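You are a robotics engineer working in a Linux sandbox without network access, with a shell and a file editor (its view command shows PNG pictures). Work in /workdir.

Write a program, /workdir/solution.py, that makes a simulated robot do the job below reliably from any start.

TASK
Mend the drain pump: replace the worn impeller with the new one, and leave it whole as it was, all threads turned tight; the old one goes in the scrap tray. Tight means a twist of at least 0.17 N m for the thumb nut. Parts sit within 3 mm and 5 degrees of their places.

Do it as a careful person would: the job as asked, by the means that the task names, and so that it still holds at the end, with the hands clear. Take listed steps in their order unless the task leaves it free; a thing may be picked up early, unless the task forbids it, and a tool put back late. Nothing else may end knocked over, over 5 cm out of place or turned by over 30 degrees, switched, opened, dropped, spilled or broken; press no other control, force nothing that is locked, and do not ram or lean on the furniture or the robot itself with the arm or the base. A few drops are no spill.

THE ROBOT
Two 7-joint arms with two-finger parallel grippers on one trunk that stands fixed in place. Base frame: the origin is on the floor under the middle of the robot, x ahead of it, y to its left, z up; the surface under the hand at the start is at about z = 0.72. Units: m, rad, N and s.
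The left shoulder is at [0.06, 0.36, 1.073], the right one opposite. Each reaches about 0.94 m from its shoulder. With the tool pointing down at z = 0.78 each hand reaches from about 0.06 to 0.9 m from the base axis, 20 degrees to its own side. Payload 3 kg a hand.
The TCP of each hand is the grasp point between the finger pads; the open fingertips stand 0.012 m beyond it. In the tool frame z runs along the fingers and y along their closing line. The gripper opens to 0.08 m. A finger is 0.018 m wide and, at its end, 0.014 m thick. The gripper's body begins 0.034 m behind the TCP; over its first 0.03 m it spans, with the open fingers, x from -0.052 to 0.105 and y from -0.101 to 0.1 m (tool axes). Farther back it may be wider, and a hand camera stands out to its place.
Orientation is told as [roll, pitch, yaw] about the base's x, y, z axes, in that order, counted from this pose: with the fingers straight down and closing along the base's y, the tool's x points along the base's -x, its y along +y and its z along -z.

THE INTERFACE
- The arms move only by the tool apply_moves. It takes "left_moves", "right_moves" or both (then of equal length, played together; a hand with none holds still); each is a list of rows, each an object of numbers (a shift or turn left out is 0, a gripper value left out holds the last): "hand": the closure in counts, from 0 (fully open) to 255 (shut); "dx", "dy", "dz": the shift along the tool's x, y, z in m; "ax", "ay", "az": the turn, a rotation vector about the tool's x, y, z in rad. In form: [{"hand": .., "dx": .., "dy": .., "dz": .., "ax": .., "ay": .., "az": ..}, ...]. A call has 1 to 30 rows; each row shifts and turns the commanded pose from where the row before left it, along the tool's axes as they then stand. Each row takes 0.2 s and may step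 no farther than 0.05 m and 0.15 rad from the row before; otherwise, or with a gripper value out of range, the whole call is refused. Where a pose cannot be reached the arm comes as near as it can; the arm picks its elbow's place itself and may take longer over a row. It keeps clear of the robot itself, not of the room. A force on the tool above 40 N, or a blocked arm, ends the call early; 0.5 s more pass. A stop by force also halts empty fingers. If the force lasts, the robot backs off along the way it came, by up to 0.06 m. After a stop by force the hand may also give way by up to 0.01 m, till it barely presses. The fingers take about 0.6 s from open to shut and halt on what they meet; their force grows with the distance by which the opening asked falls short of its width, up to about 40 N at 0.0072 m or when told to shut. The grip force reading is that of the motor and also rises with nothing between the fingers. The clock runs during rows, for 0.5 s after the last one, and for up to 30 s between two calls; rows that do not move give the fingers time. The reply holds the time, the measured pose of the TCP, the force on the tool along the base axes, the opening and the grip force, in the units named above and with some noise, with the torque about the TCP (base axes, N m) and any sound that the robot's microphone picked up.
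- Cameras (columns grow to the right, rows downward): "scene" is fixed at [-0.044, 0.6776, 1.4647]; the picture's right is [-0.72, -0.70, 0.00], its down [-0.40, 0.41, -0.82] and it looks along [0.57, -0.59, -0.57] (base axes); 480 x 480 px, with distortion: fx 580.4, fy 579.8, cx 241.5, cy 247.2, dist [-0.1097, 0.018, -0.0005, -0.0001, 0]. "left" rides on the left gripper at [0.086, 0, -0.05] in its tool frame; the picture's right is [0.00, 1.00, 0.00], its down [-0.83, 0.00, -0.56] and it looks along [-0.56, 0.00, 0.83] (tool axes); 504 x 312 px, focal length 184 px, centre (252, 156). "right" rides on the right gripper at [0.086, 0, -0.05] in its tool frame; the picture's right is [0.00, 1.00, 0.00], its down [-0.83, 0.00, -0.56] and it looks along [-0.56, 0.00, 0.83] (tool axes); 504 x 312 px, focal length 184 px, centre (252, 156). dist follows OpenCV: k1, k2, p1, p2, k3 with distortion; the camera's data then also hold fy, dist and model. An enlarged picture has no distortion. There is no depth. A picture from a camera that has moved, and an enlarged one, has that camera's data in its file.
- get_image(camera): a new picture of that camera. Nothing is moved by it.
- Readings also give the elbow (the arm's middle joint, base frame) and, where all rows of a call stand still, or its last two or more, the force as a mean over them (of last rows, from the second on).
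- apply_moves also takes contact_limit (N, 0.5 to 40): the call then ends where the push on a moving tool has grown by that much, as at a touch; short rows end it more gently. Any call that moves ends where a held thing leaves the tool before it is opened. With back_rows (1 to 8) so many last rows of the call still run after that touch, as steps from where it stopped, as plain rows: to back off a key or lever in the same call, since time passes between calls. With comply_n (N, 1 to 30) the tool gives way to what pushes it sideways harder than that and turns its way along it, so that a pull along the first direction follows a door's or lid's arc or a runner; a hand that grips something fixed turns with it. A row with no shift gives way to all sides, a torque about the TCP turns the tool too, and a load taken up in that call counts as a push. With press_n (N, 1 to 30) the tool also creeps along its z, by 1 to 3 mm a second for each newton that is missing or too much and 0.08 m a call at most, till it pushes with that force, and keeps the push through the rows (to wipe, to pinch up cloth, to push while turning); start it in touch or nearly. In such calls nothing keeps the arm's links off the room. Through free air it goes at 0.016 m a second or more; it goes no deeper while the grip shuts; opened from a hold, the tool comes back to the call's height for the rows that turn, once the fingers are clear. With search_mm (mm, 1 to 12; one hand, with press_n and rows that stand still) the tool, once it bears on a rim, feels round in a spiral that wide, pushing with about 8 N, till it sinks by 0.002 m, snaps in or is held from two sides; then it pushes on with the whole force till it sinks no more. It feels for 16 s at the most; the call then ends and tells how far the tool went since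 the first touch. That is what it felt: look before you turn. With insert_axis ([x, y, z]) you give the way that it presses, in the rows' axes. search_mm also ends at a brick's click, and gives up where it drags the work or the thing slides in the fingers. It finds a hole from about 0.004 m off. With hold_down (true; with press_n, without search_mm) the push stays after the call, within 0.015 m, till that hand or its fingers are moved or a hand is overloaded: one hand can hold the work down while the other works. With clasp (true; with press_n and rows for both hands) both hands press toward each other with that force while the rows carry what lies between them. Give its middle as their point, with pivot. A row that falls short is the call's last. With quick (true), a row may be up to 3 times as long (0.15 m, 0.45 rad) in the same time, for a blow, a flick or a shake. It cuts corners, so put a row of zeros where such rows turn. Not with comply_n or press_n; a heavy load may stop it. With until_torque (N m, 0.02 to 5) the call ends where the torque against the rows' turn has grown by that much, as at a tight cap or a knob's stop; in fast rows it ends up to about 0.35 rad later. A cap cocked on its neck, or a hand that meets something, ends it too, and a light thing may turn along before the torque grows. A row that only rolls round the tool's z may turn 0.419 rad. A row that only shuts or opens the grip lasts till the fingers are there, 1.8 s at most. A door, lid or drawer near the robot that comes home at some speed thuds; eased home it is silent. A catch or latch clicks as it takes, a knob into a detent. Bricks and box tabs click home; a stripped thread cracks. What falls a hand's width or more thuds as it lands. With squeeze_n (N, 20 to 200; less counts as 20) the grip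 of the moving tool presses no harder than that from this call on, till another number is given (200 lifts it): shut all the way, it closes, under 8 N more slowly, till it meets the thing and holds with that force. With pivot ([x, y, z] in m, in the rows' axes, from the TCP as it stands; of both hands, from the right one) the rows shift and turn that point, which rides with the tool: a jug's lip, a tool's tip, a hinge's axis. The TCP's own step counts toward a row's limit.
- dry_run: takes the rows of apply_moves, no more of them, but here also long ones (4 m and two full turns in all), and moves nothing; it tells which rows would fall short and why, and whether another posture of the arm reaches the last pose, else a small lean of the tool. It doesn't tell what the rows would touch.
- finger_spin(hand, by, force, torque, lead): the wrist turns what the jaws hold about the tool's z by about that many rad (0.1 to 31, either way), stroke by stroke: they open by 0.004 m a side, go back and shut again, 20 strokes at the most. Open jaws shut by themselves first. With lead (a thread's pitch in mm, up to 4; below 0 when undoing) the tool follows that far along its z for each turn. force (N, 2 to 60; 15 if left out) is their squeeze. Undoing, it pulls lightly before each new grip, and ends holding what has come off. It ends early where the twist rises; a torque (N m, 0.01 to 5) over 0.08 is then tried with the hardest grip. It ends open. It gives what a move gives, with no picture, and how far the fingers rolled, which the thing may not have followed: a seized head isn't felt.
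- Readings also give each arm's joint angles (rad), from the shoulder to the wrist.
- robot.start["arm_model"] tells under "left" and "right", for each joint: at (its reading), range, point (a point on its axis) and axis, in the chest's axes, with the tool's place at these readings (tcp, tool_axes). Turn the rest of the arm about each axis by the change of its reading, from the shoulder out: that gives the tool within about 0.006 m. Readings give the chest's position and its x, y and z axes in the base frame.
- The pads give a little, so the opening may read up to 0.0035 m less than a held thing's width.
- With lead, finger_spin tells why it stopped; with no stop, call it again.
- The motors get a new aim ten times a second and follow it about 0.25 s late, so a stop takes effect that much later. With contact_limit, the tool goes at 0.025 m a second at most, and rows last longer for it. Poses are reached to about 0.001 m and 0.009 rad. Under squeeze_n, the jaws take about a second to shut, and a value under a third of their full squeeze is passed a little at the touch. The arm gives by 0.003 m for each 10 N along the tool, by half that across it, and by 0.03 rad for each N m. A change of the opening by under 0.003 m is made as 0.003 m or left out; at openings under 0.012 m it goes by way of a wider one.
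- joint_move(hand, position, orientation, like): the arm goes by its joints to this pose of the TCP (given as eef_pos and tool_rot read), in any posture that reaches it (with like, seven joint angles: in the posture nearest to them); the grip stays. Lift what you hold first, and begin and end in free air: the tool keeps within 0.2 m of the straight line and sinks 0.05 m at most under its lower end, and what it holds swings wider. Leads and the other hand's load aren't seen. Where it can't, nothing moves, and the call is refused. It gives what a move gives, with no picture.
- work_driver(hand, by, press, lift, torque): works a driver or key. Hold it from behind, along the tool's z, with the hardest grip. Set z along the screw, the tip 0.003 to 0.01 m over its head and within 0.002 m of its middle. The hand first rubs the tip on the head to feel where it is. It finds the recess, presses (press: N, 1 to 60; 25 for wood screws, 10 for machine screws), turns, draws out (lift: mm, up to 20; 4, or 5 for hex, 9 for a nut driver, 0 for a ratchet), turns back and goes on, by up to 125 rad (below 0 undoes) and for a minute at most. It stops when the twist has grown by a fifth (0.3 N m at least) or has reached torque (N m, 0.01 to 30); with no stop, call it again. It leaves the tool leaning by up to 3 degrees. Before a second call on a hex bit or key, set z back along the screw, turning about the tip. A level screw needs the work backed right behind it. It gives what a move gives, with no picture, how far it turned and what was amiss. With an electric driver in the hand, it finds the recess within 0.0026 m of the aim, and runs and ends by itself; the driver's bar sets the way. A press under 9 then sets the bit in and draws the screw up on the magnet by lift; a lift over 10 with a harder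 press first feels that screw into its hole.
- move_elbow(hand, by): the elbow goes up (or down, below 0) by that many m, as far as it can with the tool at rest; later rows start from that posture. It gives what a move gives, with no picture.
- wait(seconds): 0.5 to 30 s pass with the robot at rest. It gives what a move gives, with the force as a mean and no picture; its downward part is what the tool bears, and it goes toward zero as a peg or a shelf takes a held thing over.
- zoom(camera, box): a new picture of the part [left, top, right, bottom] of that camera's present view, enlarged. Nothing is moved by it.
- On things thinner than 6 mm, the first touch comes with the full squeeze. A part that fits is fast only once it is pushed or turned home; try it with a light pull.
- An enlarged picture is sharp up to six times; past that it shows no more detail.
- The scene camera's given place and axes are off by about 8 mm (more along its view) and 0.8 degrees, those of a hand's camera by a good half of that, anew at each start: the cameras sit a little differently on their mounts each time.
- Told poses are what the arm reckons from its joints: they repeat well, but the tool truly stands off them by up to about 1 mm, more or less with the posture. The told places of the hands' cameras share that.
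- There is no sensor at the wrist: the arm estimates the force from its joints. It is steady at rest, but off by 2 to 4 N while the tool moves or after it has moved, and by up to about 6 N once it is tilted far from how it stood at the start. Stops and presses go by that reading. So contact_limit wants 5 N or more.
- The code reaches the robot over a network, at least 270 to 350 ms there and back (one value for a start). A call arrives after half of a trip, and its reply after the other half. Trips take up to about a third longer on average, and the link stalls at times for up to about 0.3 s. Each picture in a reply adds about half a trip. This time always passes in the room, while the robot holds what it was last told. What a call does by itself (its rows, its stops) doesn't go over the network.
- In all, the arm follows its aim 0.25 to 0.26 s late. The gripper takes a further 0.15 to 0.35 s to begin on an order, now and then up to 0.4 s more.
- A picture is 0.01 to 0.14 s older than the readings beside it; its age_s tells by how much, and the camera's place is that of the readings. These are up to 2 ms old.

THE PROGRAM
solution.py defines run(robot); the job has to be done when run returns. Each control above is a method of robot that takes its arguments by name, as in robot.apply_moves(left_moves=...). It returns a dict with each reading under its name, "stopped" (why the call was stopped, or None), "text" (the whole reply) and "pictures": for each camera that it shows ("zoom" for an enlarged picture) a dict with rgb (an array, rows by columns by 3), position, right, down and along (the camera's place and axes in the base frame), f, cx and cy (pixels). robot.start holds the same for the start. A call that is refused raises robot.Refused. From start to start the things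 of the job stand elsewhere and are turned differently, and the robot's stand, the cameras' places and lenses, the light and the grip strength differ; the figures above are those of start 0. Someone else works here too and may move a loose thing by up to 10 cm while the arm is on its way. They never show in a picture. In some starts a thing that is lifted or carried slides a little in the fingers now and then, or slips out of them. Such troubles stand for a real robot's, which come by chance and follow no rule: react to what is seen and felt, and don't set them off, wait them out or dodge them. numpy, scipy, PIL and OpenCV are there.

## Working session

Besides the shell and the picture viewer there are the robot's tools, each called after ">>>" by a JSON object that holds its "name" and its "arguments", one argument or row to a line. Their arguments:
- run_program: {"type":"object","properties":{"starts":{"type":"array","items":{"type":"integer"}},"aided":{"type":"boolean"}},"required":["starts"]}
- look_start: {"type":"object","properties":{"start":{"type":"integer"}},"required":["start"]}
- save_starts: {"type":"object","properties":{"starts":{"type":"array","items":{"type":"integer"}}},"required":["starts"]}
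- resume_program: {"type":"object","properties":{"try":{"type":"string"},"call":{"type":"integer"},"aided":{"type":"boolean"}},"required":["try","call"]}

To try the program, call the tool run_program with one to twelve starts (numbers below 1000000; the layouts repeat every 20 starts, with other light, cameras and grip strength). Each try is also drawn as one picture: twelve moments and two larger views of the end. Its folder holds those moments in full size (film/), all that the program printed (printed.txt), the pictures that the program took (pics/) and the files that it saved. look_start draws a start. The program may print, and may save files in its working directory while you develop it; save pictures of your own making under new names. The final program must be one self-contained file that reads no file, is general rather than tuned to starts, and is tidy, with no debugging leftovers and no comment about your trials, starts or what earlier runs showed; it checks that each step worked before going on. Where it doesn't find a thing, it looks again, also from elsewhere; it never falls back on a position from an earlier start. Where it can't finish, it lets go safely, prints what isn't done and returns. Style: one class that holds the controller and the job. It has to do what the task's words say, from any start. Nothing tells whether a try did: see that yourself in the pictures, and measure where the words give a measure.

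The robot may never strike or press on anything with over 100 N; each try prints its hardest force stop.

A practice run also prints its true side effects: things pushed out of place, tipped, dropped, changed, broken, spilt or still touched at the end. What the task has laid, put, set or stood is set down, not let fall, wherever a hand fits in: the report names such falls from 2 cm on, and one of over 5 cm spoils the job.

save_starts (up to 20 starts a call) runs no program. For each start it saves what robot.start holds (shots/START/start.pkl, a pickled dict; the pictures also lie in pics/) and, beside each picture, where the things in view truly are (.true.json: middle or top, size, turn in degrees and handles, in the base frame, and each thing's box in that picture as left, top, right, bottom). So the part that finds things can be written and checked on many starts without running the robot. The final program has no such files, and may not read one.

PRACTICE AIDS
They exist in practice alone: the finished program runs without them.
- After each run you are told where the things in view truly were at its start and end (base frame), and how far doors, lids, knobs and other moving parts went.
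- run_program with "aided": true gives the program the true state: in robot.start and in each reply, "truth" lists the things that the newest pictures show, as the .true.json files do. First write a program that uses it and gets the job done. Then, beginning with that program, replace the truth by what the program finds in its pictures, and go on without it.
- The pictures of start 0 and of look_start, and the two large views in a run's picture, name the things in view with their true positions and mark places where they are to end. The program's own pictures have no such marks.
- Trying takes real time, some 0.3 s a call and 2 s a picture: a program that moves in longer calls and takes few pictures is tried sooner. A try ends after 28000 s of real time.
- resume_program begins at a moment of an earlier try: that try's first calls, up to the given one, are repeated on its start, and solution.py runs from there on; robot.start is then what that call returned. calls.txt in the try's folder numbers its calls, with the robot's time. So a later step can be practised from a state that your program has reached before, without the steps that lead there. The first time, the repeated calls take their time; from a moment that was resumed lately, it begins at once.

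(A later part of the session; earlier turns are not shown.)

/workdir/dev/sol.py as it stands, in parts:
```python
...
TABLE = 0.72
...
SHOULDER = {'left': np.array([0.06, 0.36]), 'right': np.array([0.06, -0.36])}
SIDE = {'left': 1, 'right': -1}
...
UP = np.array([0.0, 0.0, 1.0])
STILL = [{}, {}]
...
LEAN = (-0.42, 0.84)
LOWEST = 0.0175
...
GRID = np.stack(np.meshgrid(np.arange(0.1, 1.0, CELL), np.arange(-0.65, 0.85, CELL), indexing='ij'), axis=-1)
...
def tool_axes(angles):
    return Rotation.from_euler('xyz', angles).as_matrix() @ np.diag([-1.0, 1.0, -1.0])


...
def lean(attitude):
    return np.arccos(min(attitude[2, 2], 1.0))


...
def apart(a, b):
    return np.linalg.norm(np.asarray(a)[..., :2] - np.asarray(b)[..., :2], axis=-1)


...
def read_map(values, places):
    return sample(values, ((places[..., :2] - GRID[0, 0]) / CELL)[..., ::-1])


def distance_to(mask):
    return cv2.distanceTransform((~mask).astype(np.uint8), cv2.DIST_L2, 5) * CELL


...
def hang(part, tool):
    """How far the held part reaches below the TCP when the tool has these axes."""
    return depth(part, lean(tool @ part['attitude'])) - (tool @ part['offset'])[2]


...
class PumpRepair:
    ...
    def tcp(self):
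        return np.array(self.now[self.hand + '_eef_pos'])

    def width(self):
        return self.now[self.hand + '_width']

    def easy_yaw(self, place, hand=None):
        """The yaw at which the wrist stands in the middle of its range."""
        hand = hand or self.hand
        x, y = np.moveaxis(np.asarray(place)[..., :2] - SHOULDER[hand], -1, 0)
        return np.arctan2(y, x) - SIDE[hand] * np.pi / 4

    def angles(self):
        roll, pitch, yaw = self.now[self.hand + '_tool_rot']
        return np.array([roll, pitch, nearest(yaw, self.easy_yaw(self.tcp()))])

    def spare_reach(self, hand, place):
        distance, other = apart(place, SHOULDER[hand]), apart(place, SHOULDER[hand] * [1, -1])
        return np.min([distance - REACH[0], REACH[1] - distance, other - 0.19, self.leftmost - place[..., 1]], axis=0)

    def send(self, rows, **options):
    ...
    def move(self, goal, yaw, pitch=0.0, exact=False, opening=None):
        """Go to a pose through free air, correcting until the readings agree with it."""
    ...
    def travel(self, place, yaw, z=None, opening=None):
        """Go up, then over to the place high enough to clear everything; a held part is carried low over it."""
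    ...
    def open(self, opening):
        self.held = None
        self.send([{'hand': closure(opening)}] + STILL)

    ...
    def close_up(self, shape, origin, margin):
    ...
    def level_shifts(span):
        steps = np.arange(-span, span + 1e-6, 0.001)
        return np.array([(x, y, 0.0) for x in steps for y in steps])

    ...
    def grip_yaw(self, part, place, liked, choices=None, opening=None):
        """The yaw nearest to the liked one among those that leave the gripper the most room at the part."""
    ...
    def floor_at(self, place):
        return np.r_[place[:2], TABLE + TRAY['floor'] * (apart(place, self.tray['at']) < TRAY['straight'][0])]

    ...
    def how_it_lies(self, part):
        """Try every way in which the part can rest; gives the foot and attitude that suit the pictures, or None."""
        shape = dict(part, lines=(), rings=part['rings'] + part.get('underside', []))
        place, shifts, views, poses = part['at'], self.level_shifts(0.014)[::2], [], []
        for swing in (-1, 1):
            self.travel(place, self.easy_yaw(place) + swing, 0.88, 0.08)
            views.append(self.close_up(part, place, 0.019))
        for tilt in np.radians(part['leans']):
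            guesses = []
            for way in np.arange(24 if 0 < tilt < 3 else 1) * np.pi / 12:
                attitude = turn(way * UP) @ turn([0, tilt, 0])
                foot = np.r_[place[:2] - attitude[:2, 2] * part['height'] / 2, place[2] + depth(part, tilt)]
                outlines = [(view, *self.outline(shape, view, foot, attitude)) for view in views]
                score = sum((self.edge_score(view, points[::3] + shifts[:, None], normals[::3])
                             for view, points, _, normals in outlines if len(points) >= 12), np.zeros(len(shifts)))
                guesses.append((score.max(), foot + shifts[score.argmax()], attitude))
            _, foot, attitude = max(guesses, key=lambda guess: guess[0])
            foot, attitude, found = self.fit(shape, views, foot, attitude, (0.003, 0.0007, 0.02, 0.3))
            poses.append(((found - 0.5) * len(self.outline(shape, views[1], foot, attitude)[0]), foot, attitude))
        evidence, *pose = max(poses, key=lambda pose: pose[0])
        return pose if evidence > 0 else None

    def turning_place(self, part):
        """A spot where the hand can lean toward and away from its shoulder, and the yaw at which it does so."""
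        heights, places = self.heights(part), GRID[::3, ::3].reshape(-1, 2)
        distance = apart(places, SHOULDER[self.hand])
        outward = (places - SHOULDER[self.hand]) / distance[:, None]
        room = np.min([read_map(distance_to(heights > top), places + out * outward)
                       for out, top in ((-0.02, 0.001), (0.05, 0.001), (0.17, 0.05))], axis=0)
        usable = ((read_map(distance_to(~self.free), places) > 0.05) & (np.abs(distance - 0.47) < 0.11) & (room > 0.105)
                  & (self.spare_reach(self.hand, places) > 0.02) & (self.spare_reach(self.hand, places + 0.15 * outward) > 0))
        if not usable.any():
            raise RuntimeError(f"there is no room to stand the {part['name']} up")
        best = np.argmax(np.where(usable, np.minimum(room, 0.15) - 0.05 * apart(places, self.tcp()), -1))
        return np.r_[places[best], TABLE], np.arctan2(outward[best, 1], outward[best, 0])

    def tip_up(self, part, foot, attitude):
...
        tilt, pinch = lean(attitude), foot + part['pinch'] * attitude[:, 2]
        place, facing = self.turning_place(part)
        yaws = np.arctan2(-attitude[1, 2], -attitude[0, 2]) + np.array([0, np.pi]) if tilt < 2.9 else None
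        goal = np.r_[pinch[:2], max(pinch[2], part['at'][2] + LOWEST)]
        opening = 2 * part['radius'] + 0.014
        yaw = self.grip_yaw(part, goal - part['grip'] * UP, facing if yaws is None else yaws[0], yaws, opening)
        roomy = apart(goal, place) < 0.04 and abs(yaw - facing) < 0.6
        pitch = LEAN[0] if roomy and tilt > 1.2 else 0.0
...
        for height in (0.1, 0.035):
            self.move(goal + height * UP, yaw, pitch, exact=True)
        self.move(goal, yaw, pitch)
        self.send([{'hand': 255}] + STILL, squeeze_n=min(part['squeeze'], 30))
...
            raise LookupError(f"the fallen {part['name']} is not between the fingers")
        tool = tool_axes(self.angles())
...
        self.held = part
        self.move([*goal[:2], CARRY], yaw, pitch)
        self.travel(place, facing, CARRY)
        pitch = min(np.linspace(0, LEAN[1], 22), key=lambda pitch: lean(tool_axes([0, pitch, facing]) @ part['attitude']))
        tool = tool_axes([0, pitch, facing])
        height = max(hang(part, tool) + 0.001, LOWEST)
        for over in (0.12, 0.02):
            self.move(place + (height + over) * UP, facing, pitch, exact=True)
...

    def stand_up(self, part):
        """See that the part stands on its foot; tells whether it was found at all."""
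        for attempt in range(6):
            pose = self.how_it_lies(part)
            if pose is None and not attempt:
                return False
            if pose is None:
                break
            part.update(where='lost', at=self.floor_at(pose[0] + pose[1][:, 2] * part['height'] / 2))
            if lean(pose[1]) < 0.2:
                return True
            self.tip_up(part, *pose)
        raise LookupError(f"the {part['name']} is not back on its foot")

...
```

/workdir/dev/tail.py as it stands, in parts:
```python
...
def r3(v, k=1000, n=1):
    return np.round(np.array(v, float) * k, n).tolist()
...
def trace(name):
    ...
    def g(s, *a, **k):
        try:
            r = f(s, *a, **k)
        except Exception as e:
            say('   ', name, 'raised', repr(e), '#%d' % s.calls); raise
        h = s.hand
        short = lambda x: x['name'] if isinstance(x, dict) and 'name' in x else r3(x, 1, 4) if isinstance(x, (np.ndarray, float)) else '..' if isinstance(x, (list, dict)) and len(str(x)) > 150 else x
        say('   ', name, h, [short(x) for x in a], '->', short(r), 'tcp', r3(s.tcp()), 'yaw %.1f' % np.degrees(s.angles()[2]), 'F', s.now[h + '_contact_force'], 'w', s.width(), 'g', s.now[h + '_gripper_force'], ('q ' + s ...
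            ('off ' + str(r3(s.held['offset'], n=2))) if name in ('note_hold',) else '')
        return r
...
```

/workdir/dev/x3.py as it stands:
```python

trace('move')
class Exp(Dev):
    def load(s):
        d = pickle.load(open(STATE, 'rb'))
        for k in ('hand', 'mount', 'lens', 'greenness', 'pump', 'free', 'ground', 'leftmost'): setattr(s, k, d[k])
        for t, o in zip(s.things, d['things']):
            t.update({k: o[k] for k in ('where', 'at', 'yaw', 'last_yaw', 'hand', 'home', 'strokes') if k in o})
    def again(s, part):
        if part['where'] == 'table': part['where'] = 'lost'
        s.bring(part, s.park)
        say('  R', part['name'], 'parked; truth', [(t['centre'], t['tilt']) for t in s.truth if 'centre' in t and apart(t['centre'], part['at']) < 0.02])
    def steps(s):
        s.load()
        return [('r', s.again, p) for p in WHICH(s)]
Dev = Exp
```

```bash
cd /workdir/dev; python - <<'E'
s=open('sol.py').read()
a=s.index("    def turning_place"); b=s.index("    def stand_up")
s=s[:a]+'''    def turning_place(self, part):
        """A spot with room for the hand to lean to and fro, and the yaw at which it does so."""
        heights, places = self.heights(part), GRID[::3, ::3].reshape(-1, 2)
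        low, high, options = distance_to(heights > 0.001), distance_to(heights > 0.05), []
        usable = ((read_map(distance_to(~self.free), places) > 0.05) & (self.spare_reach(self.hand, places) > 0.03)
                  & (np.abs(apart(places, SHOULDER[self.hand]) - 0.52) < 0.09))
        for side in (-1, 1):
            yaws = self.easy_yaw(places) + SIDE[self.hand] * np.pi / 4 + side * np.pi / 3
            ahead = np.c_[np.cos(yaws), np.sin(yaws)]
            room = np.min([read_map(gaps, places + out * ahead) for gaps, out in ((low, -0.02), (low, 0.05), (high, 0.17))], axis=0)
            room[~usable | (places[:, 1] + 0.2 * ahead[:, 1] > self.leftmost)] = 0
            merit = np.minimum(room, 0.13) - 0.03 * apart(places, part['at'])
            best = merit.argmax()
            options.append((merit[best], room[best], np.r_[places[best], TABLE], yaws[best]))
        _, room, place, yaw = max(options, key=lambda option: option[0])
        if room < 0.105:
            raise RuntimeError(f"there is no room to stand the {part['name']} up")
        return place, yaw

    def lower_leaning(self, goal, yaw, pitch):
        self.move(goal + 0.08 * UP, yaw, pitch)
        self.now = self.robot.move_elbow(hand=self.hand, by=0.3)
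        self.move(goal + 0.03 * UP, yaw, pitch, exact=True)
        self.move(goal, yaw, pitch)

    def tip_up(self, part, foot, attitude):
        """Take the part across its axis, with its top toward the camera, and set it down more nearly upright."""
        tilt, pinch = lean(attitude), foot + part['pinch'] * attitude[:, 2]
        place, facing = self.turning_place(part)
        goal, opening = np.r_[pinch[:2], max(pinch[2], part['at'][2] + LOWEST)], 2 * part['radius'] + 0.014
        yaws = np.arctan2(-attitude[1, 2], -attitude[0, 2]) + np.array([0, np.pi]) if tilt < 2.9 else None
        yaw = self.grip_yaw(part, goal - part['grip'] * UP, facing if yaws is None else yaws[0], yaws, opening)
        pitch = LEAN[0] if tilt > 1.2 and apart(goal, place) < 0.03 and abs(yaw - facing) < 0.5 else 0.0
        self.travel(goal, yaw, 0.88, opening)
        self.lower_leaning(goal, yaw, pitch)
        self.send([{'hand': 255}] + STILL, squeeze_n=min(part['squeeze'], 30))
        if abs(self.width() - 2 * part['radius']) > 0.004:
            raise LookupError(f"the fallen {part['name']} is not between the fingers")
        tool = tool_axes(self.angles())
        part.update(offset=tool.T @ (foot - self.tcp()), attitude=tool.T @ attitude)
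        self.held = part
        self.move(goal + 0.04 * UP, yaw, pitch)
        self.travel(place, facing)
        pitch = min(np.linspace(0, LEAN[1], 22), key=lambda pitch: lean(tool_axes([0, pitch, facing]) @ part['attitude']))
        tool = tool_axes([0, pitch, facing])
        self.lower_leaning(place + max(hang(part, tool) + 0.001, LOWEST) * UP, facing, pitch)
        part['at'] = self.floor_at(self.tcp() + tool @ (part['offset'] + part['attitude'][:, 2] * part['height'] / 2))
        self.open(opening)
        self.move(place + 0.1 * UP, facing, pitch, opening=0.08)

'''+s[b:]
s=s.replace("self.level_shifts(0.014)[::2], [], []","self.level_shifts(0.024)[::2], [], []").replace("self.close_up(part, place, 0.019)","self.close_up(part, place, 0.028)")
open('sol.py','w').write(s)
t=open('tail.py').read()
t=t.replace("r3(x, 1, 4) if isinstance(x, (np.ndarray, float))","r3(x, 1, 4) if isinstance(x, (np.ndarray, float)) or isinstance(x, list) and len(x) == 3 and isinstance(x[0], float)")
open('tail.py','w').write(t)
E
cd ..; sed -i "s/^trace('move')/trace('lower_leaning')/" dev/x3.py; (cat dev/sol.py dev/tail.py; echo "STATE='/workdir/runs/030_start15/state.pkl'; WHICH=lambda s: s.nuts+[s.stack[1],s.stack[3]]"; cat dev/x3.py) > solution.py; python -c "import solution"; rm -f log.txt
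```

```text
(no output)
```

>>> {"name": "resume_program", "arguments": {
  "try": "030_start15",
  "call": 501,
  "aided": true
}}

```text
start 15: the program ran to its end; ended at 3276 s after 819 calls; force stops 0; side effects: none; picture: runs/034_start15/film.png
truly, at the start (base frame, m): new impeller middle [0.67, 0.057, 0.735], turned -104.0 degrees; yellow strainer middle [0.54, -0.02, 0.809], turned -90.0 degrees; grey pump cover middle [0.555, -0.02, 0.822], turned -90.0 degrees; thumb nut middle [0.6, -0.02, 0.801], turned -90.0 degrees; thumb nut middle [0.51, 0.032, 0.801], turned -90.0 degrees; thumb nut middle [0.51, -0.072, 0.801], turned -90.0 degrees; scrap tray top [0.69, -0.1, 0.724], turned 12.0 degrees; scrap tray middle [0.69, -0.1, 0.735], turned 12.0 degrees
truly, at the end (base frame, m): new impeller middle [0.67, 0.057, 0.735], turned -104.0 degrees; wear plate middle [0.626, 0.226, 0.731], turned -90.0 degrees; yellow strainer middle [0.636, 0.437, 0.74], turned -142.0 degrees; grey pump cover middle [0.511, 0.207, 0.755], turned -79.0 degrees; red shaft cap middle [0.397, 0.13, 0.727], turned -90.0 degrees; thumb nut middle [0.412, -0.015, 0.729], turned 23.0 degrees; thumb nut middle [0.424, 0.059, 0.729], turned -166.0 degrees; thumb nut middle [0.411, -0.098, 0.729], turned 151.0 degrees; worn impeller middle [0.538, 0.334, 0.735], turned -92.0 degrees; scrap tray top [0.69, -0.1, 0.724], turned 12.0 degrees
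Trying again: the thumb nut 1 slipped out of the fingers.
Trying again: the thumb nut 2 slipped out of the fingers.
Trying again: the fallen thumb nut 2 is not between the fingers.
Trying again: the thumb nut 3 slipped out of the fingers.
Trying again: the strainer is not back on its foot.
Stopped: the strainer is not to be found. Not done: r; r.
```

```bash
cd /workdir; grep -v " travel \|feel_down" runs/034_start15/log.txt | cut -c1-230 | awk '!/fit how_it_lies/ || / q 0\.[5-9]/'
```

```text
      fit how_it_lies pic 2 #8 [389.6, 15.5, 731.8] d [0.25, 1.2, -0.37] yaw -21.7 lean 89.9 q 0.54 [([0.399, 0.013, 0.733], 70.0, 90)]
    turning_place left ['thumb nut 1'] -> (array([0.64 , 0.442, 0.72 ]), np.float64(-0.9067490711465759)) tcp [398.9, 13.3, 879.6] yaw -33.3 F [0.5, 1.1, -0.9] w 0.0798 g 0.0  
    lower_leaning left [[0.4019, 0.0114, 0.7375], -0.3223, 0.0] -> None tcp [401.8, 12.0, 737.8] yaw -18.0 F [1.0, 0.4, -2.5] w 0.0386 g 0.1  
    lower_leaning left [[0.64, 0.442, 0.739], -0.9067, 0.0] -> None tcp [640.0, 441.6, 738.7] yaw -51.9 F [1.8, -0.9, -1.1] w 0.0238 g 24.4  
    tip_up left ['thumb nut 1', [0.3896, 0.0155, 0.7318], [[0.0014, 0.3168, 0.9485], [-0.0006, 0.9485, -0.3168], [-1.0, -0.0001, 0.0015]]] -> None tcp [640.2, 442.3, 820.3] yaw -52.0 F [0.9, 1.1, -2.4] w 0.0798 g 0.1  
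      fit how_it_lies pic 4 #35 [636.8, 453.5, 732.1] d [0.1, -0.36, -0.12] yaw -45.5 lean 89.8 q 0.64 [([0.642, 0.447, 0.733], 37.0, 90)]
    turning_place left ['thumb nut 1'] -> (array([0.64 , 0.442, 0.72 ]), np.float64(-0.9067490711465759)) tcp [636.6, 443.8, 879.4] yaw 20.6 F [2.2, 0.7, -0.7] w 0.0798 g 0.1  
    lower_leaning left [[0.6442, 0.4428, 0.7375], -0.9609, -0.42] -> None tcp [644.3, 443.0, 736.9] yaw -54.8 F [-0.1, 0.3, -0.3] w 0.0386 g 0.1  
    lower_leaning left [[0.64, 0.442, 0.7385], -0.9067, 0.0] -> None tcp [640.2, 442.1, 738.7] yaw -52.0 F [0.9, 1.3, 0.2] w 0.0241 g 26.2  
    tip_up left ['thumb nut 1', [0.6368, 0.4535, 0.7321], [[0.0023, 0.8197, 0.5728], [-0.0024, 0.5728, -0.8197], [-1.0, 0.0006, 0.0033]]] -> None tcp [639.3, 442.2, 820.3] yaw -51.5 F [2.1, 1.2, -1.8] w 0.0792 g 0.0  
      fit how_it_lies pic 6 #65 [625.2, 464.8, 724.5] d [-1.02, -0.53, -0.02] yaw -54.1 lean 48.5 q 0.81 [([0.629, 0.459, 0.731], 53.0, 49)]
    turning_place left ['thumb nut 1'] -> (array([0.64 , 0.442, 0.72 ]), np.float64(-0.9067490711465759)) tcp [636.2, 446.2, 879.9] yaw 20.8 F [0.5, 2.2, 0.8] w 0.0792 g 0.0  
    lower_leaning left [[0.631, 0.4569, 0.7375], -0.9433, 0.0] -> None tcp [630.8, 457.5, 736.9] yaw -54.1 F [2.8, -0.4, 0.2] w 0.0384 g 0.1  
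    lower_leaning left [[0.64, 0.442, 0.738], -0.9067, 0.0] -> None tcp [639.9, 442.8, 738.2] yaw -51.9 F [2.4, 0.8, -0.6] w 0.0241 g 27.0  
    tip_up left ['thumb nut 1', [0.6252, 0.4648, 0.7245], [[0.3883, 0.81, 0.4395], [-0.5374, 0.5865, -0.606], [-0.7486, -0.0009, 0.663]]] -> None tcp [639.7, 441.2, 819.8] yaw -51.9 F [1.1, 0.8, -2.8] w 0.0798 g 0.0  
      fit how_it_lies pic 8 #100 [633.8, 449.6, 725.0] d [0.32, 0.12, 0.45] yaw -49.1 lean 48.4 q 0.82 [([0.638, 0.445, 0.731], 54.0, 49)]
    turning_place left ['thumb nut 1'] -> (array([0.64 , 0.442, 0.72 ]), np.float64(-0.9067490711465759)) tcp [638.2, 444.9, 880.4] yaw 20.8 F [1.0, -0.1, 0.5] w 0.0798 g 0.1  
    lower_leaning left [[0.6401, 0.4422, 0.7375], -0.8571, 0.0] -> None tcp [639.6, 442.3, 736.9] yaw -49.1 F [0.2, 1.5, -0.9] w 0.0389 g 0.1  
    lower_leaning left [[0.64, 0.442, 0.7375], -0.9067, 0.0] -> None tcp [640.2, 442.2, 737.5] yaw -52.0 F [1.4, 0.4, -0.8] w 0.0238 g 24.7  
    tip_up left ['thumb nut 1', [0.6338, 0.4496, 0.725], [[0.4345, 0.7558, 0.4899], [-0.5011, 0.6548, -0.5657], [-0.7484, 0.0003, 0.6633]]] -> None tcp [640.2, 441.4, 820.0] yaw -51.5 F [2.7, 1.2, 0.9] w 0.0795 g 0.1  
      fit how_it_lies pic 10 #131 [635.1, 449.0, 724.7] d [0.04, 0.77, 0.22] yaw -47.9 lean 50.4 q 0.82 [([0.64, 0.444, 0.731], 50.0, 53)]
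    turning_place left ['thumb nut 1'] -> (array([0.64 , 0.442, 0.72 ]), np.float64(-0.9067490711465759)) tcp [638.8, 444.9, 880.5] yaw 20.6 F [2.7, 1.0, -0.6] w 0.0795 g 0.1  
    lower_leaning left [[0.6418, 0.4416, 0.7375], -0.8399, 0.0] -> None tcp [641.9, 442.0, 737.5] yaw -48.0 F [1.1, -0.5, 0.1] w 0.0386 g 0.0  
      ! #145 apply_moves stopped in row 5 (left hand): the held thing left the tool; the commanded pose is now the measured one [0.6418, 0.4424, 0.777] [0.5, 1.4, -1.6] 0.0123
        truth [([0.62, 0.429, 0.733], -171.0, 90), ([0.41, -0.113, 0.731], 61.0, 49), ([0.449, 0.078, 0.729], -114.0, 180)]
        truth [([0.62, 0.429, 0.733], -171.0, 90), ([0.41, -0.113, 0.731], 61.0, 49), ([0.449, 0.078, 0.729], -114.0, 180)]
    tip_up raised LookupError('the thumb nut 1 slipped out of the fingers') #148
    stand_up raised LookupError('the thumb nut 1 slipped out of the fingers') #148
      fit how_it_lies pic 12 #157 [617.9, 437.9, 732.5] d [0.13, 0.49, 0.35] yaw -82.0 lean 89.4 q 0.50 [([0.62, 0.429, 0.733], -171.0, 90)]
    stand_up left ['thumb nut 1'] -> False tcp [641.8, 442.5, 880.4] yaw 20.3 F [2.4, 0.1, -1.4] w 0.0801 g 0.1  
    sightings left ['thumb nut 1', '..'] -> [array([0.62, 0.43, 0.72]), array([0.452, 0.094, 0.72 ])] tcp [691.4, 442.4, 999.6] yaw -40.0 F [4.0, 0.7, -0.2] w 0.0801 g 0.1  
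      fit how_it_lies pic 16 #169 [619.2, 437.7, 732.5] d [-0.81, 0.69, 0.32] yaw -41.8 lean 90.0 q 0.61 [([0.62, 0.429, 0.733], -171.0, 90)]
    turning_place left ['thumb nut 1'] -> (array([0.64 , 0.442, 0.72 ]), np.float64(-0.9067490711465759)) tcp [620.3, 430.2, 880.0] yaw 19.2 F [0.2, 0.1, -1.2] w 0.0801 g 0.1  
    lower_leaning left [[0.6207, 0.4248, 0.7375], 1.6849, 0.0] -> None tcp [620.5, 424.9, 737.0] yaw 96.7 F [2.5, 2.1, -0.4] w 0.0389 g 0.1  
    lower_leaning left [[0.64, 0.442, 0.7376], -0.9067, 0.84] -> None tcp [639.4, 441.9, 737.9] yaw -52.5 F [3.4, 3.2, -1.5] w 0.0235 g 25.1  
    tip_up left ['thumb nut 1', [0.6192, 0.4377, 0.7325], [[0.0001, 0.9935, 0.1139], [-0.0001, 0.1139, -0.9935], [-1.0, 0.0001, 0.0001]]] -> None tcp [640.8, 441.9, 819.6] yaw -52.1 F [1.3, 2.4, -2.2] w 0.0798 g 0.1  
      fit how_it_lies pic 18 #198 [644.2, 439.8, 724.9] d [-0.45, -0.19, 0.37] yaw 107.3 lean 50.7 q 0.83 [([0.642, 0.446, 0.731], 9.0, 53)]
    turning_place left ['thumb nut 1'] -> (array([0.64 , 0.442, 0.72 ]), np.float64(-0.9067490711465759)) tcp [638.7, 442.9, 880.3] yaw 20.4 F [2.6, 1.0, -0.7] w 0.0798 g 0.0  
    lower_leaning left [[0.6411, 0.4494, 0.7375], -1.2657, 0.0] -> None tcp [641.1, 449.0, 737.9] yaw -72.6 F [0.4, 0.5, -1.0] w 0.0381 g 0.0  
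    lower_leaning left [[0.64, 0.442, 0.7375], -0.9067, 0.84] -> None tcp [640.5, 441.9, 737.5] yaw -51.8 F [2.1, 2.6, -1.0] w 0.0235 g 28.0  
    tip_up left ['thumb nut 1', [0.6442, 0.4398, 0.7249], [[-0.1885, -0.9542, -0.2324], [0.6049, -0.2992, 0.738], [-0.7737, -0.0014, 0.6336]]] -> None tcp [639.2, 441.6, 819.7] yaw -51.9 F [2.9, 2.0, 0.2] w 0.0795 g 0.0  
      fit how_it_lies pic 20 #228 [638.8, 443.9, 719.5] d [-0.44, 0.04, -0.54] yaw -0.3 lean 0.6 q 0.87 [([0.639, 0.444, 0.729], 23.0, 0)]
    stand_up left ['thumb nut 1'] -> True tcp [637.9, 444.8, 880.1] yaw 20.7 F [1.7, 0.8, 0.2] w 0.0795 g 0.1  
      fit measure pic 21 #231 [638.9, 444.1, 720.1] d [0.18, 0.16, 0.06] yaw -0.2 lean 0.0 q 0.95 [([0.639, 0.444, 0.729], 23.0, 0)]
      fit measure pic 22 #238 [639.0, 444.1, 719.6] d [0.06, 0.0, -0.39] yaw -0.2 lean 0.0 q 0.82 [([0.639, 0.444, 0.729], 23.0, 0)]
      fit note_hold pic 23 #247 [638.8, 444.1, 719.6] d [-0.14, -0.07, 0.01] yaw -0.2 lean 0.0 q 0.87 [([0.639, 0.444, 0.729], 23.0, 0)]
      fit look_at_hold pic 23 #247 [638.4, 444.1, 720.1] d [-0.42, -0.0, 0.5] yaw -0.2 lean 1.1 q 0.97 [([0.639, 0.444, 0.729], 23.0, 0)]
    note_hold left ['thumb nut 1', 0.0003] -> None tcp [638.6, 444.0, 738.1] yaw -0.4 F [3.1, 1.1, -1.6] w 0.0241 g 27.3  off [-0.16, -0.07, 18.47]
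    parking_place left ['thumb nut 1', {'left'}] -> (array([ 0.412, -0.014,  0.72 ]), np.float64(0.0)) tcp [638.6, 444.0, 738.1] yaw -0.4 F [3.1, 1.1, -1.6] w 0.0241 g 27.3  
      ! #252 apply_moves stopped in row 17 (left hand): the force on the tool changed by as much as was asked; the commanded pose now lies on the row's lin [0.412, -0.0142, 0.7385] [0.4, 2.1, -0.8] 0.0241
    set_down left ['thumb nut 1', [0.412, -0.014, 0.72], 0.0] -> True tcp [412.5, -15.4, 900.2] yaw 0.1 F [0.7, 1.1, -0.9] w 0.0381 g 0.1  
  R thumb nut 1 parked; truth []
      fit how_it_lies pic 25 #262 [403.6, -111.3, 724.9] d [0.15, -0.02, 0.39] yaw -14.0 lean 48.1 q 0.92 [([0.41, -0.113, 0.731], 61.0, 49)]
    turning_place left ['thumb nut 2'] -> (array([0.64 , 0.442, 0.72 ]), np.float64(-0.9067490711465759)) tcp [409.9, -112.7, 879.6] yaw -40.8 F [1.3, 1.6, -0.6] w 0.0795 g 0.1  
    lower_leaning left [[0.413, -0.1136, 0.7375], -0.2445, 0.0] -> None tcp [412.6, -113.1, 738.0] yaw -13.8 F [1.6, 2.6, 0.4] w 0.0386 g 0.1  
      ! #283 apply_moves stopped in row 3 (left hand): the held thing left the tool; the commanded pose is now the measured one [0.6402, 0.4419, 0.769] [1.4, -0.2, 0.6] 0.0106
        truth [([0.666, 0.415, 0.729], 33.0, 180), ([0.449, 0.078, 0.729], -114.0, 180)]
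        truth [([0.412, -0.015, 0.729], 23.0, 0), ([0.666, 0.415, 0.729], 33.0, 180), ([0.449, 0.078, 0.729], -114.0, 180)]
    lower_leaning raised LookupError('the thumb nut 2 slipped out of the fingers') #286
    tip_up raised LookupError('the thumb nut 2 slipped out of the fingers') #286
    stand_up raised LookupError('the thumb nut 2 slipped out of the fingers') #286
    stand_up left ['thumb nut 2'] -> False tcp [640.4, 441.7, 879.7] yaw 20.5 F [1.6, 1.6, -0.3] w 0.0801 g 0.0  
    sightings left ['thumb nut 2', '..'] -> [array([0.664, 0.414, 0.72 ]), array([0.452, 0.094, 0.72 ])] tcp [690.1, 442.6, 1000.1] yaw -40.1 F [1.3, 0.7, -0.1] w 0.0801 g 0.0  
      fit how_it_lies pic 31 #307 [666.1, 414.6, 737.7] d [0.15, 0.55, 0.33] yaw 179.6 lean 178.9 q 0.62 [([0.666, 0.415, 0.729], 33.0, 180)]
    turning_place left ['thumb nut 2'] -> (array([0.64 , 0.442, 0.72 ]), np.float64(-0.9067490711465759)) tcp [664.1, 413.8, 880.2] yaw 17.4 F [2.4, -0.3, 0.8] w 0.0801 g 0.0  
    lower_leaning left [[0.6664, 0.4147, 0.7375], -0.9067, 0.0] -> None tcp [666.8, 414.9, 736.9] yaw -52.2 F [0.2, 1.8, -1.2] w 0.0389 g 0.0  
    tip_up raised LookupError('the fallen thumb nut 2 is not between the fingers') #320
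    stand_up raised LookupError('the fallen thumb nut 2 is not between the fingers') #320
    stand_up left ['thumb nut 2'] -> False tcp [665.7, 414.7, 880.0] yaw 17.5 F [0.5, -0.3, 0.4] w 0.0795 g 0.0  
    sightings left ['thumb nut 2', '..'] -> [array([0.712, 0.502, 0.72 ]), array([0.456, 0.094, 0.72 ]), array([0.548, 0.35 , 0.72 ])] tcp [716.0, 414.8, 999.8] yaw -40.1 F [2.1, 1.8, -2.6] w 0.0795 g 0.0  
      fit how_it_lies pic 37 #341 [449.3, 78.1, 737.4] d [-0.68, 0.12, -0.02] yaw -179.7 lean 179.2 q 0.64 [([0.449, 0.078, 0.729], -114.0, 180)]
    turning_place left ['thumb nut 2'] -> (array([0.64 , 0.442, 0.72 ]), np.float64(-0.9067490711465759)) tcp [456.0, 94.4, 879.9] yaw -21.4 F [1.3, 0.0, -0.5] w 0.0795 g 0.0  
    lower_leaning left [[0.4493, 0.0779, 0.7375], -1.0813, 0.0] -> None tcp [449.4, 78.1, 737.5] yaw -61.9 F [1.0, -0.4, 0.4] w 0.0386 g 0.0  
    lower_leaning left [[0.64, 0.442, 0.7419], -0.9067, 0.84] -> None tcp [639.4, 442.6, 741.8] yaw -51.7 F [3.3, 2.6, -1.9] w 0.0235 g 24.4  
    tip_up left ['thumb nut 2', [0.4493, 0.0781, 0.7374], [[-1.0, -0.0058, -0.0027], [-0.0058, 0.9999, -0.0142], [0.0028, -0.0142, -0.9999]]] -> None tcp [640.4, 441.5, 820.1] yaw -51.9 F [3.3, 1.3, -1.5] w 0.0798 g 0.1  
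      fit how_it_lies pic 39 #378 [623.1, 454.3, 737.1] d [0.01, 0.45, -0.29] yaw 179.8 lean 179.5 q 0.62 [([0.623, 0.454, 0.729], -67.0, 180)]
    turning_place left ['thumb nut 2'] -> (array([0.64 , 0.442, 0.72 ]), np.float64(-0.9067490711465759)) tcp [635.0, 447.6, 879.4] yaw 20.9 F [2.0, -0.1, -1.7] w 0.0798 g 0.0  
    lower_leaning left [[0.6232, 0.4543, 0.7375], -0.9067, -0.42] -> None tcp [622.8, 454.2, 737.4] yaw -51.9 F [-0.2, 1.6, -1.0] w 0.0378 g 0.1  
    lower_leaning left [[0.64, 0.442, 0.7382], -0.9067, 0.84] -> None tcp [640.1, 441.4, 738.6] yaw -52.0 F [3.1, 1.6, -3.3] w 0.0235 g 27.7  
    tip_up left ['thumb nut 2', [0.6231, 0.4543, 0.7371], [[-1.0, 0.0035, 0.0086], [0.0035, 1.0, 0.0002], [-0.0086, 0.0002, -1.0]]] -> None tcp [639.9, 442.6, 819.9] yaw -52.0 F [2.3, 1.8, -3.7] w 0.0801 g 0.1  
      fit how_it_lies pic 41 #413 [648.0, 431.9, 724.8] d [0.57, 0.21, 0.29] yaw 122.0 lean 48.8 q 0.83 [([0.644, 0.438, 0.731], 154.0, 49)]
    turning_place left ['thumb nut 2'] -> (array([0.64 , 0.442, 0.72 ]), np.float64(-0.9067490711465759)) tcp [635.2, 448.9, 880.1] yaw 21.3 F [2.3, -0.9, -2.0] w 0.0801 g 0.2  
    lower_leaning left [[0.6428, 0.4402, 0.7375], -1.0123, 0.0] -> None tcp [643.1, 440.3, 737.7] yaw -58.0 F [1.1, 0.5, -2.0] w 0.0381 g 0.1  
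    lower_leaning left [[0.64, 0.442, 0.7375], -0.9067, 0.84] -> None tcp [640.3, 442.6, 737.1] yaw -51.9 F [2.6, 2.6, -2.6] w 0.0241 g 27.7  
    tip_up left ['thumb nut 2', [0.648, 0.4319, 0.7248], [[-0.3489, -0.848, -0.3989], [0.5581, -0.53, 0.6384], [-0.7528, 0.0001, 0.6582]]] -> None tcp [639.6, 441.7, 819.6] yaw -52.1 F [1.9, 2.8, -3.1] w 0.0798 g 0.0  
      fit how_it_lies pic 43 #448 [638.3, 444.7, 719.7] d [0.29, -0.24, -0.29] yaw 0.1 lean 0.2 q 0.92 [([0.638, 0.445, 0.729], 150.0, 0)]
    stand_up left ['thumb nut 2'] -> True tcp [638.0, 445.6, 879.6] yaw 20.5 F [1.7, 0.3, -1.2] w 0.0798 g 0.2  
      fit measure pic 44 #451 [638.2, 444.8, 720.0] d [-0.1, 0.12, 0.02] yaw -0.2 lean 0.0 q 0.93 [([0.638, 0.445, 0.729], 150.0, 0)]
      fit measure pic 45 #458 [638.1, 444.7, 720.2] d [-0.09, -0.11, 0.16] yaw -0.2 lean 0.0 q 0.88 [([0.638, 0.445, 0.729], 150.0, 0)]
      fit note_hold pic 46 #467 [638.1, 444.7, 720.3] d [-0.02, 0.09, 0.11] yaw -0.2 lean 0.0 q 0.92 [([0.638, 0.445, 0.729], 150.0, 0)]
      fit look_at_hold pic 46 #467 [637.8, 444.7, 720.6] d [-0.28, 0.04, 0.37] yaw -0.2 lean 0.9 q 0.94 [([0.638, 0.445, 0.729], 150.0, 0)]
    note_hold left ['thumb nut 2', 0.0003] -> None tcp [638.7, 444.7, 739.1] yaw -0.4 F [0.6, 1.6, -0.9] w 0.0241 g 27.6  off [0.51, 0.09, 18.83]
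    parking_place left ['thumb nut 2', {'left'}] -> (array([ 0.412, -0.098,  0.72 ]), np.float64(0.0)) tcp [638.7, 444.7, 739.1] yaw -0.4 F [0.6, 1.6, -0.9] w 0.0241 g 27.6  
      ! #472 apply_moves stopped in row 19 (left hand): the force on the tool changed by as much as was asked; the commanded pose now lies on the row's lin [0.4114, -0.0979, 0.739] [1.8, -0.2, -1.4] 0.0241
    set_down left ['thumb nut 2', [0.412, -0.098, 0.72], 0.0] -> True tcp [411.0, -97.8, 900.1] yaw -0.1 F [1.3, -0.1, -1.7] w 0.0381 g 0.0  
  R thumb nut 2 parked; truth []
    stand_up right ['thumb nut 3'] -> False tcp [448.7, 77.5, 879.6] yaw 150.5 F [2.0, 1.7, -0.2] w 0.0798 g 0.1  
    sightings right ['thumb nut 3', '..'] -> [array([0.704, 0.482, 0.72 ]), array([ 0.444, -0.17 ,  0.72 ]), array([ 0.448, -0.206,  0.72 ])] tcp [499.0, 78.3, 1000.0] yaw -40.0 F [1.4, 0.5, 0.1] w 0.0798 g 0.1  
      fit how_it_lies pic 52 #497 [713.1, 502.6, 737.2] d [0.13, -0.41, -0.23] yaw -179.8 lean 179.0 q 0.63 [([0.713, 0.503, 0.729], 41.0, 180)]
    turning_place left ['thumb nut 3'] -> (array([0.64 , 0.442, 0.72 ]), np.float64(-0.9067490711465759)) tcp [703.8, 482.3, 879.6] yaw 23.0 F [0.8, 0.4, -3.0] w 0.0795 g 0.0  
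    lower_leaning left [[0.7134, 0.5027, 0.7375], 1.1876, 0.0] -> None tcp [712.8, 502.5, 737.1] yaw 67.9 F [0.1, 1.3, -1.6] w 0.0386 g 0.0  
    lower_leaning left [[0.64, 0.442, 0.7419], -0.9067, 0.84] -> None tcp [639.8, 442.2, 741.5] yaw -51.9 F [2.8, 2.7, -1.4] w 0.0241 g 25.1  
    tip_up left ['thumb nut 3', [0.7131, 0.5026, 0.7372], [[-0.9998, -0.0031, 0.0174], [-0.003, 1.0, 0.0049], [-0.0174, 0.0048, -0.9998]]] -> None tcp [640.1, 441.9, 820.1] yaw -52.0 F [2.1, 0.5, -1.3] w 0.0801 g 0.0  
      fit how_it_lies pic 54 #532 [635.6, 455.3, 723.7] d [0.36, -0.05, -0.85] yaw 136.0 lean 50.0 q 0.50 [([0.628, 0.46, 0.729], -88.0, 180)]
      fit how_it_lies pic 54 #532 [627.9, 460.2, 737.4] d [-0.48, -0.01, -0.0] yaw -179.9 lean 179.6 q 0.66 [([0.628, 0.46, 0.729], -88.0, 180)]
    turning_place left ['thumb nut 3'] -> (array([0.64 , 0.442, 0.72 ]), np.float64(-0.9067490711465759)) tcp [635.6, 447.0, 879.8] yaw 20.8 F [-0.7, 1.5, -2.2] w 0.0801 g 0.1  
    lower_leaning left [[0.628, 0.4601, 0.7375], -0.9067, -0.42] -> None tcp [628.2, 459.4, 737.0] yaw -51.9 F [0.4, 1.8, 0.1] w 0.0381 g 0.1  
    lower_leaning left [[0.64, 0.442, 0.7375], -0.9067, 0.84] -> None tcp [639.1, 442.1, 738.3] yaw -52.3 F [2.0, 2.1, -2.3] w 0.0241 g 26.9  
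    tip_up left ['thumb nut 3', [0.6279, 0.4602, 0.7374], [[-1.0, -0.0025, 0.0064], [-0.0025, 1.0, -0.0032], [-0.0064, -0.0032, -1.0]]] -> None tcp [639.8, 442.2, 819.8] yaw -51.9 F [2.3, 1.8, -2.8] w 0.0801 g 0.0  
      fit how_it_lies pic 56 #567 [652.0, 437.0, 724.6] d [0.54, 0.05, 0.11] yaw 123.2 lean 50.1 q 0.80 [([0.648, 0.443, 0.731], -155.0, 53)]
    turning_place left ['thumb nut 3'] -> (array([0.64 , 0.442, 0.72 ]), np.float64(-0.9067490711465759)) tcp [634.7, 448.9, 879.8] yaw 21.1 F [1.4, 1.1, -1.8] w 0.0801 g 0.1  
    lower_leaning left [[0.6465, 0.4453, 0.7375], -0.9885, 0.0] -> None tcp [646.0, 444.6, 737.5] yaw -56.8 F [1.9, 0.2, -2.3] w 0.0381 g 0.1  
    lower_leaning left [[0.64, 0.442, 0.7375], -0.9067, 0.84] -> None tcp [639.7, 441.7, 737.4] yaw -52.0 F [2.7, 1.4, -2.4] w 0.0238 g 27.6  
    tip_up left ['thumb nut 3', [0.652, 0.437, 0.7246], [[-0.3512, -0.8358, -0.422], [0.5365, -0.549, 0.6409], [-0.7673, -0.0013, 0.6413]]] -> None tcp [640.5, 442.6, 820.1] yaw -52.2 F [1.2, 1.9, -2.6] w 0.0798 g 0.1  
      fit how_it_lies pic 58 #603 [638.3, 443.7, 719.6] d [0.13, 0.65, -0.36] yaw 0.0 lean 0.1 q 0.88 [([0.638, 0.443, 0.729], -156.0, 0)]
    stand_up left ['thumb nut 3'] -> True tcp [638.0, 444.5, 880.4] yaw 20.6 F [0.7, -0.1, -0.9] w 0.0798 g 0.1  
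      fit measure pic 59 #606 [637.9, 443.5, 720.0] d [0.63, -0.21, 0.03] yaw -0.2 lean 0.0 q 0.96 [([0.638, 0.443, 0.729], -156.0, 0)]
      fit measure pic 60 #613 [637.8, 443.5, 720.4] d [-0.15, 0.01, 0.43] yaw -0.2 lean 0.0 q 0.94 [([0.638, 0.443, 0.729], -156.0, 0)]
      fit note_hold pic 61 #622 [637.7, 444.0, 720.4] d [-0.1, 0.01, -0.02] yaw -0.2 lean 0.0 q 0.96 [([0.638, 0.444, 0.729], -156.0, 0)]
      fit look_at_hold pic 61 #622 [637.5, 444.1, 720.7] d [-0.15, 0.04, 0.27] yaw -0.2 lean 0.8 q 0.95 [([0.638, 0.444, 0.729], -156.0, 0)]
    note_hold left ['thumb nut 3', 0.0003] -> None tcp [638.1, 444.0, 738.6] yaw -0.2 F [1.1, -0.1, -0.7] w 0.0241 g 27.7  off [0.29, 0.01, 18.19]
    parking_place left ['thumb nut 3', {'left'}] -> (array([0.424, 0.058, 0.72 ]), np.float64(0.0)) tcp [638.1, 444.0, 738.6] yaw -0.2 F [1.1, -0.1, -0.7] w 0.0241 g 27.7  
      ! #626 apply_moves stopped in row 10 (left hand): the held thing left the tool; the commanded pose is now the measured one [0.4246, 0.0583, 0.7726] [1.0, 0.4, -1.9] 0.0174
        truth [([0.412, -0.015, 0.729], 23.0, 0), ([0.425, 0.058, 0.729], -166.0, 0), ([0.411, -0.098, 0.729], 151.0, 0)]
        truth [([0.412, -0.015, 0.729], 23.0, 0), ([0.425, 0.058, 0.729], -166.0, 0), ([0.411, -0.098, 0.729], 151.0, 0)]
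    set_down raised LookupError('the thumb nut 3 slipped out of the fingers') #629
      fit how_it_lies pic 63 #639 [425.9, 57.4, 719.9] d [0.31, 0.1, -0.07] yaw -0.0 lean 0.3 q 0.84 [([0.425, 0.058, 0.729], -166.0, 0)]
    stand_up right ['thumb nut 3'] -> True tcp [424.9, 58.4, 879.7] yaw 150.9 F [0.8, 1.5, -0.6] w 0.0798 g 0.1  
      fit measure pic 64 #642 [425.8, 57.5, 719.9] d [-0.11, 0.12, -0.13] yaw -0.2 lean 0.0 q 0.95 [([0.425, 0.058, 0.729], -166.0, 0)]
      fit measure pic 65 #649 [425.6, 57.4, 720.4] d [-0.14, -0.11, 0.36] yaw -0.2 lean 0.0 q 0.91 [([0.425, 0.058, 0.729], -166.0, 0)]
      fit note_hold pic 66 #652 [425.4, 57.4, 720.2] d [-0.2, -0.09, -0.2] yaw -0.2 lean 0.0 q 0.92 [([0.425, 0.058, 0.729], -166.0, 0)]
      fit look_at_hold pic 66 #652 [425.4, 57.4, 720.3] d [-0.0, -0.02, 0.11] yaw -0.2 lean 1.0 q 0.97 [([0.425, 0.058, 0.729], -166.0, 0)]
    note_hold right ['thumb nut 3', 0.0003] -> None tcp [425.3, 57.6, 738.2] yaw 0.0 F [0.3, 1.2, -0.2] w 0.0238 g 25.5  off [-0.06, -0.09, 18.04]
    parking_place right ['thumb nut 3', {'right'}] -> (array([0.424, 0.058, 0.72 ]), np.float64(0.0)) tcp [425.3, 57.6, 738.2] yaw 0.0 F [0.3, 1.2, -0.2] w 0.0238 g 25.5  
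      ! #656 apply_moves stopped in row 15 (right hand): the force on the tool changed by as much as was asked; the commanded pose now lies on the row's li [0.4238, 0.0588, 0.7385] [1.0, 1.4, 0.0] 0.0238
    set_down right ['thumb nut 3', [0.424, 0.058, 0.72], 0.0] -> True tcp [423.3, 58.1, 899.9] yaw 0.0 F [1.3, 1.4, -0.5] w 0.0378 g 0.0  
  R thumb nut 3 parked; truth [([0.425, 0.058, 0.729], 0)]
      fit how_it_lies pic 68 #668 [436.7, -182.1, 740.1] d [0.2, -0.09, 0.41] yaw 179.7 lean 90.3 q 0.73 [([0.459, -0.182, 0.74], -90.0, 90)]
    turning_place left ['strainer'] -> (array([0.64 , 0.442, 0.72 ]), np.float64(-0.9067490711465759)) tcp [459.0, -181.5, 880.4] yaw -41.2 F [0.4, -0.2, -1.5] w 0.0801 g 0.1  
    lower_leaning left [[0.4567, -0.1823, 0.74], -0.0096, 0.0] -> None tcp [456.2, -181.9, 740.1] yaw -0.8 F [0.4, 0.1, -1.7] w 0.0538 g 0.2  
    lower_leaning left [[0.64, 0.442, 0.741], -0.9067, 0.0] -> None tcp [639.8, 442.1, 741.3] yaw -52.1 F [0.6, 0.7, -2.1] w 0.0392 g 20.1  
    tip_up left ['strainer', [0.4367, -0.1821, 0.7401], [[-0.0045, 0.0096, 0.9999], [0.0, 1.0, -0.0096], [-1.0, -0.0, -0.0045]]] -> None tcp [639.0, 442.4, 820.5] yaw -52.0 F [0.8, 0.6, -0.8] w 0.0801 g 0.0  
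    stand_up raised LookupError('the strainer is not back on its foot') #704
    stand_up left ['strainer'] -> False tcp [641.3, 439.4, 880.2] yaw 20.0 F [0.5, 0.6, -2.6] w 0.0801 g 0.0  
    sightings left ['strainer', '..'] -> [array([0.632, 0.442, 0.72 ]), array([0.544, 0.35 , 0.72 ])] tcp [692.0, 439.9, 999.6] yaw -40.2 F [1.0, 1.7, -3.7] w 0.0801 g 0.1  
    stand_up left ['strainer'] -> False tcp [631.7, 441.9, 879.5] yaw 20.3 F [-0.7, 0.7, -1.9] w 0.0801 g 0.1  
    stand_up left ['strainer'] -> False tcp [543.9, 349.8, 880.0] yaw 11.4 F [-0.1, 1.1, -2.9] w 0.0801 g 0.1  
    sightings left ['strainer', '..'] -> [array([0.632, 0.442, 0.72 ]), array([0.544, 0.35 , 0.72 ])] tcp [641.9, 441.3, 1000.3] yaw -97.1 F [2.5, 1.3, -1.0] w 0.0801 g 0.1  
    stand_up left ['strainer'] -> False tcp [632.1, 441.3, 879.9] yaw 20.7 F [0.8, 2.3, -1.5] w 0.0801 g 0.0  
    stand_up left ['strainer'] -> False tcp [544.2, 349.7, 880.0] yaw 11.4 F [2.1, 1.8, -2.5] w 0.0801 g 0.0  
    sightings left ['strainer', '..'] -> [array([0.632, 0.434, 0.72 ])] tcp [641.5, 320.2, 999.3] yaw 17.0 F [-1.4, 1.2, -1.5] w 0.0801 g 0.1  
    stand_up left ['strainer'] -> False tcp [632.1, 433.3, 880.1] yaw 19.9 F [0.2, 0.4, 0.0] w 0.0801 g 0.1  
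    sightings left ['strainer', '..'] -> [array([0.636, 0.442, 0.72 ]), array([0.556, 0.35 , 0.72 ])] tcp [775.5, 437.9, 1000.4] yaw -39.9 F [1.6, 0.9, -1.4] w 0.0801 g 0.0  
    stand_up left ['strainer'] -> False tcp [636.0, 442.2, 880.3] yaw 20.4 F [-0.1, 0.7, -0.9] w 0.0801 g 0.2  
    stand_up left ['strainer'] -> False tcp [555.5, 350.0, 880.0] yaw 11.1 F [-1.0, 1.7, -0.3] w 0.0801 g 0.0  
    sightings left ['strainer', '..'] -> [array([0.632, 0.442, 0.72 ]), array([0.54, 0.35, 0.72])] tcp [641.7, 442.1, 1000.2] yaw -40.2 F [-0.1, 1.2, -1.8] w 0.0801 g 0.2  
    stand_up left ['strainer'] -> False tcp [631.2, 442.0, 880.2] yaw 20.5 F [0.3, 0.2, -1.4] w 0.0801 g 0.1  
    stand_up left ['strainer'] -> False tcp [540.3, 350.1, 880.2] yaw 11.3 F [0.6, -0.3, -1.6] w 0.0801 g 0.1  
    sightings left ['strainer', '..'] -> [array([0.632, 0.418, 0.72 ])] tcp [641.8, 189.4, 1000.4] yaw -40.0 F [0.3, 1.5, -2.3] w 0.0801 g 0.1  
    stand_up left ['strainer'] -> False tcp [631.9, 418.6, 880.2] yaw 18.1 F [0.1, 0.7, -0.9] w 0.0801 g 0.0  
end 3275.6 pics 104 cpu 43
```

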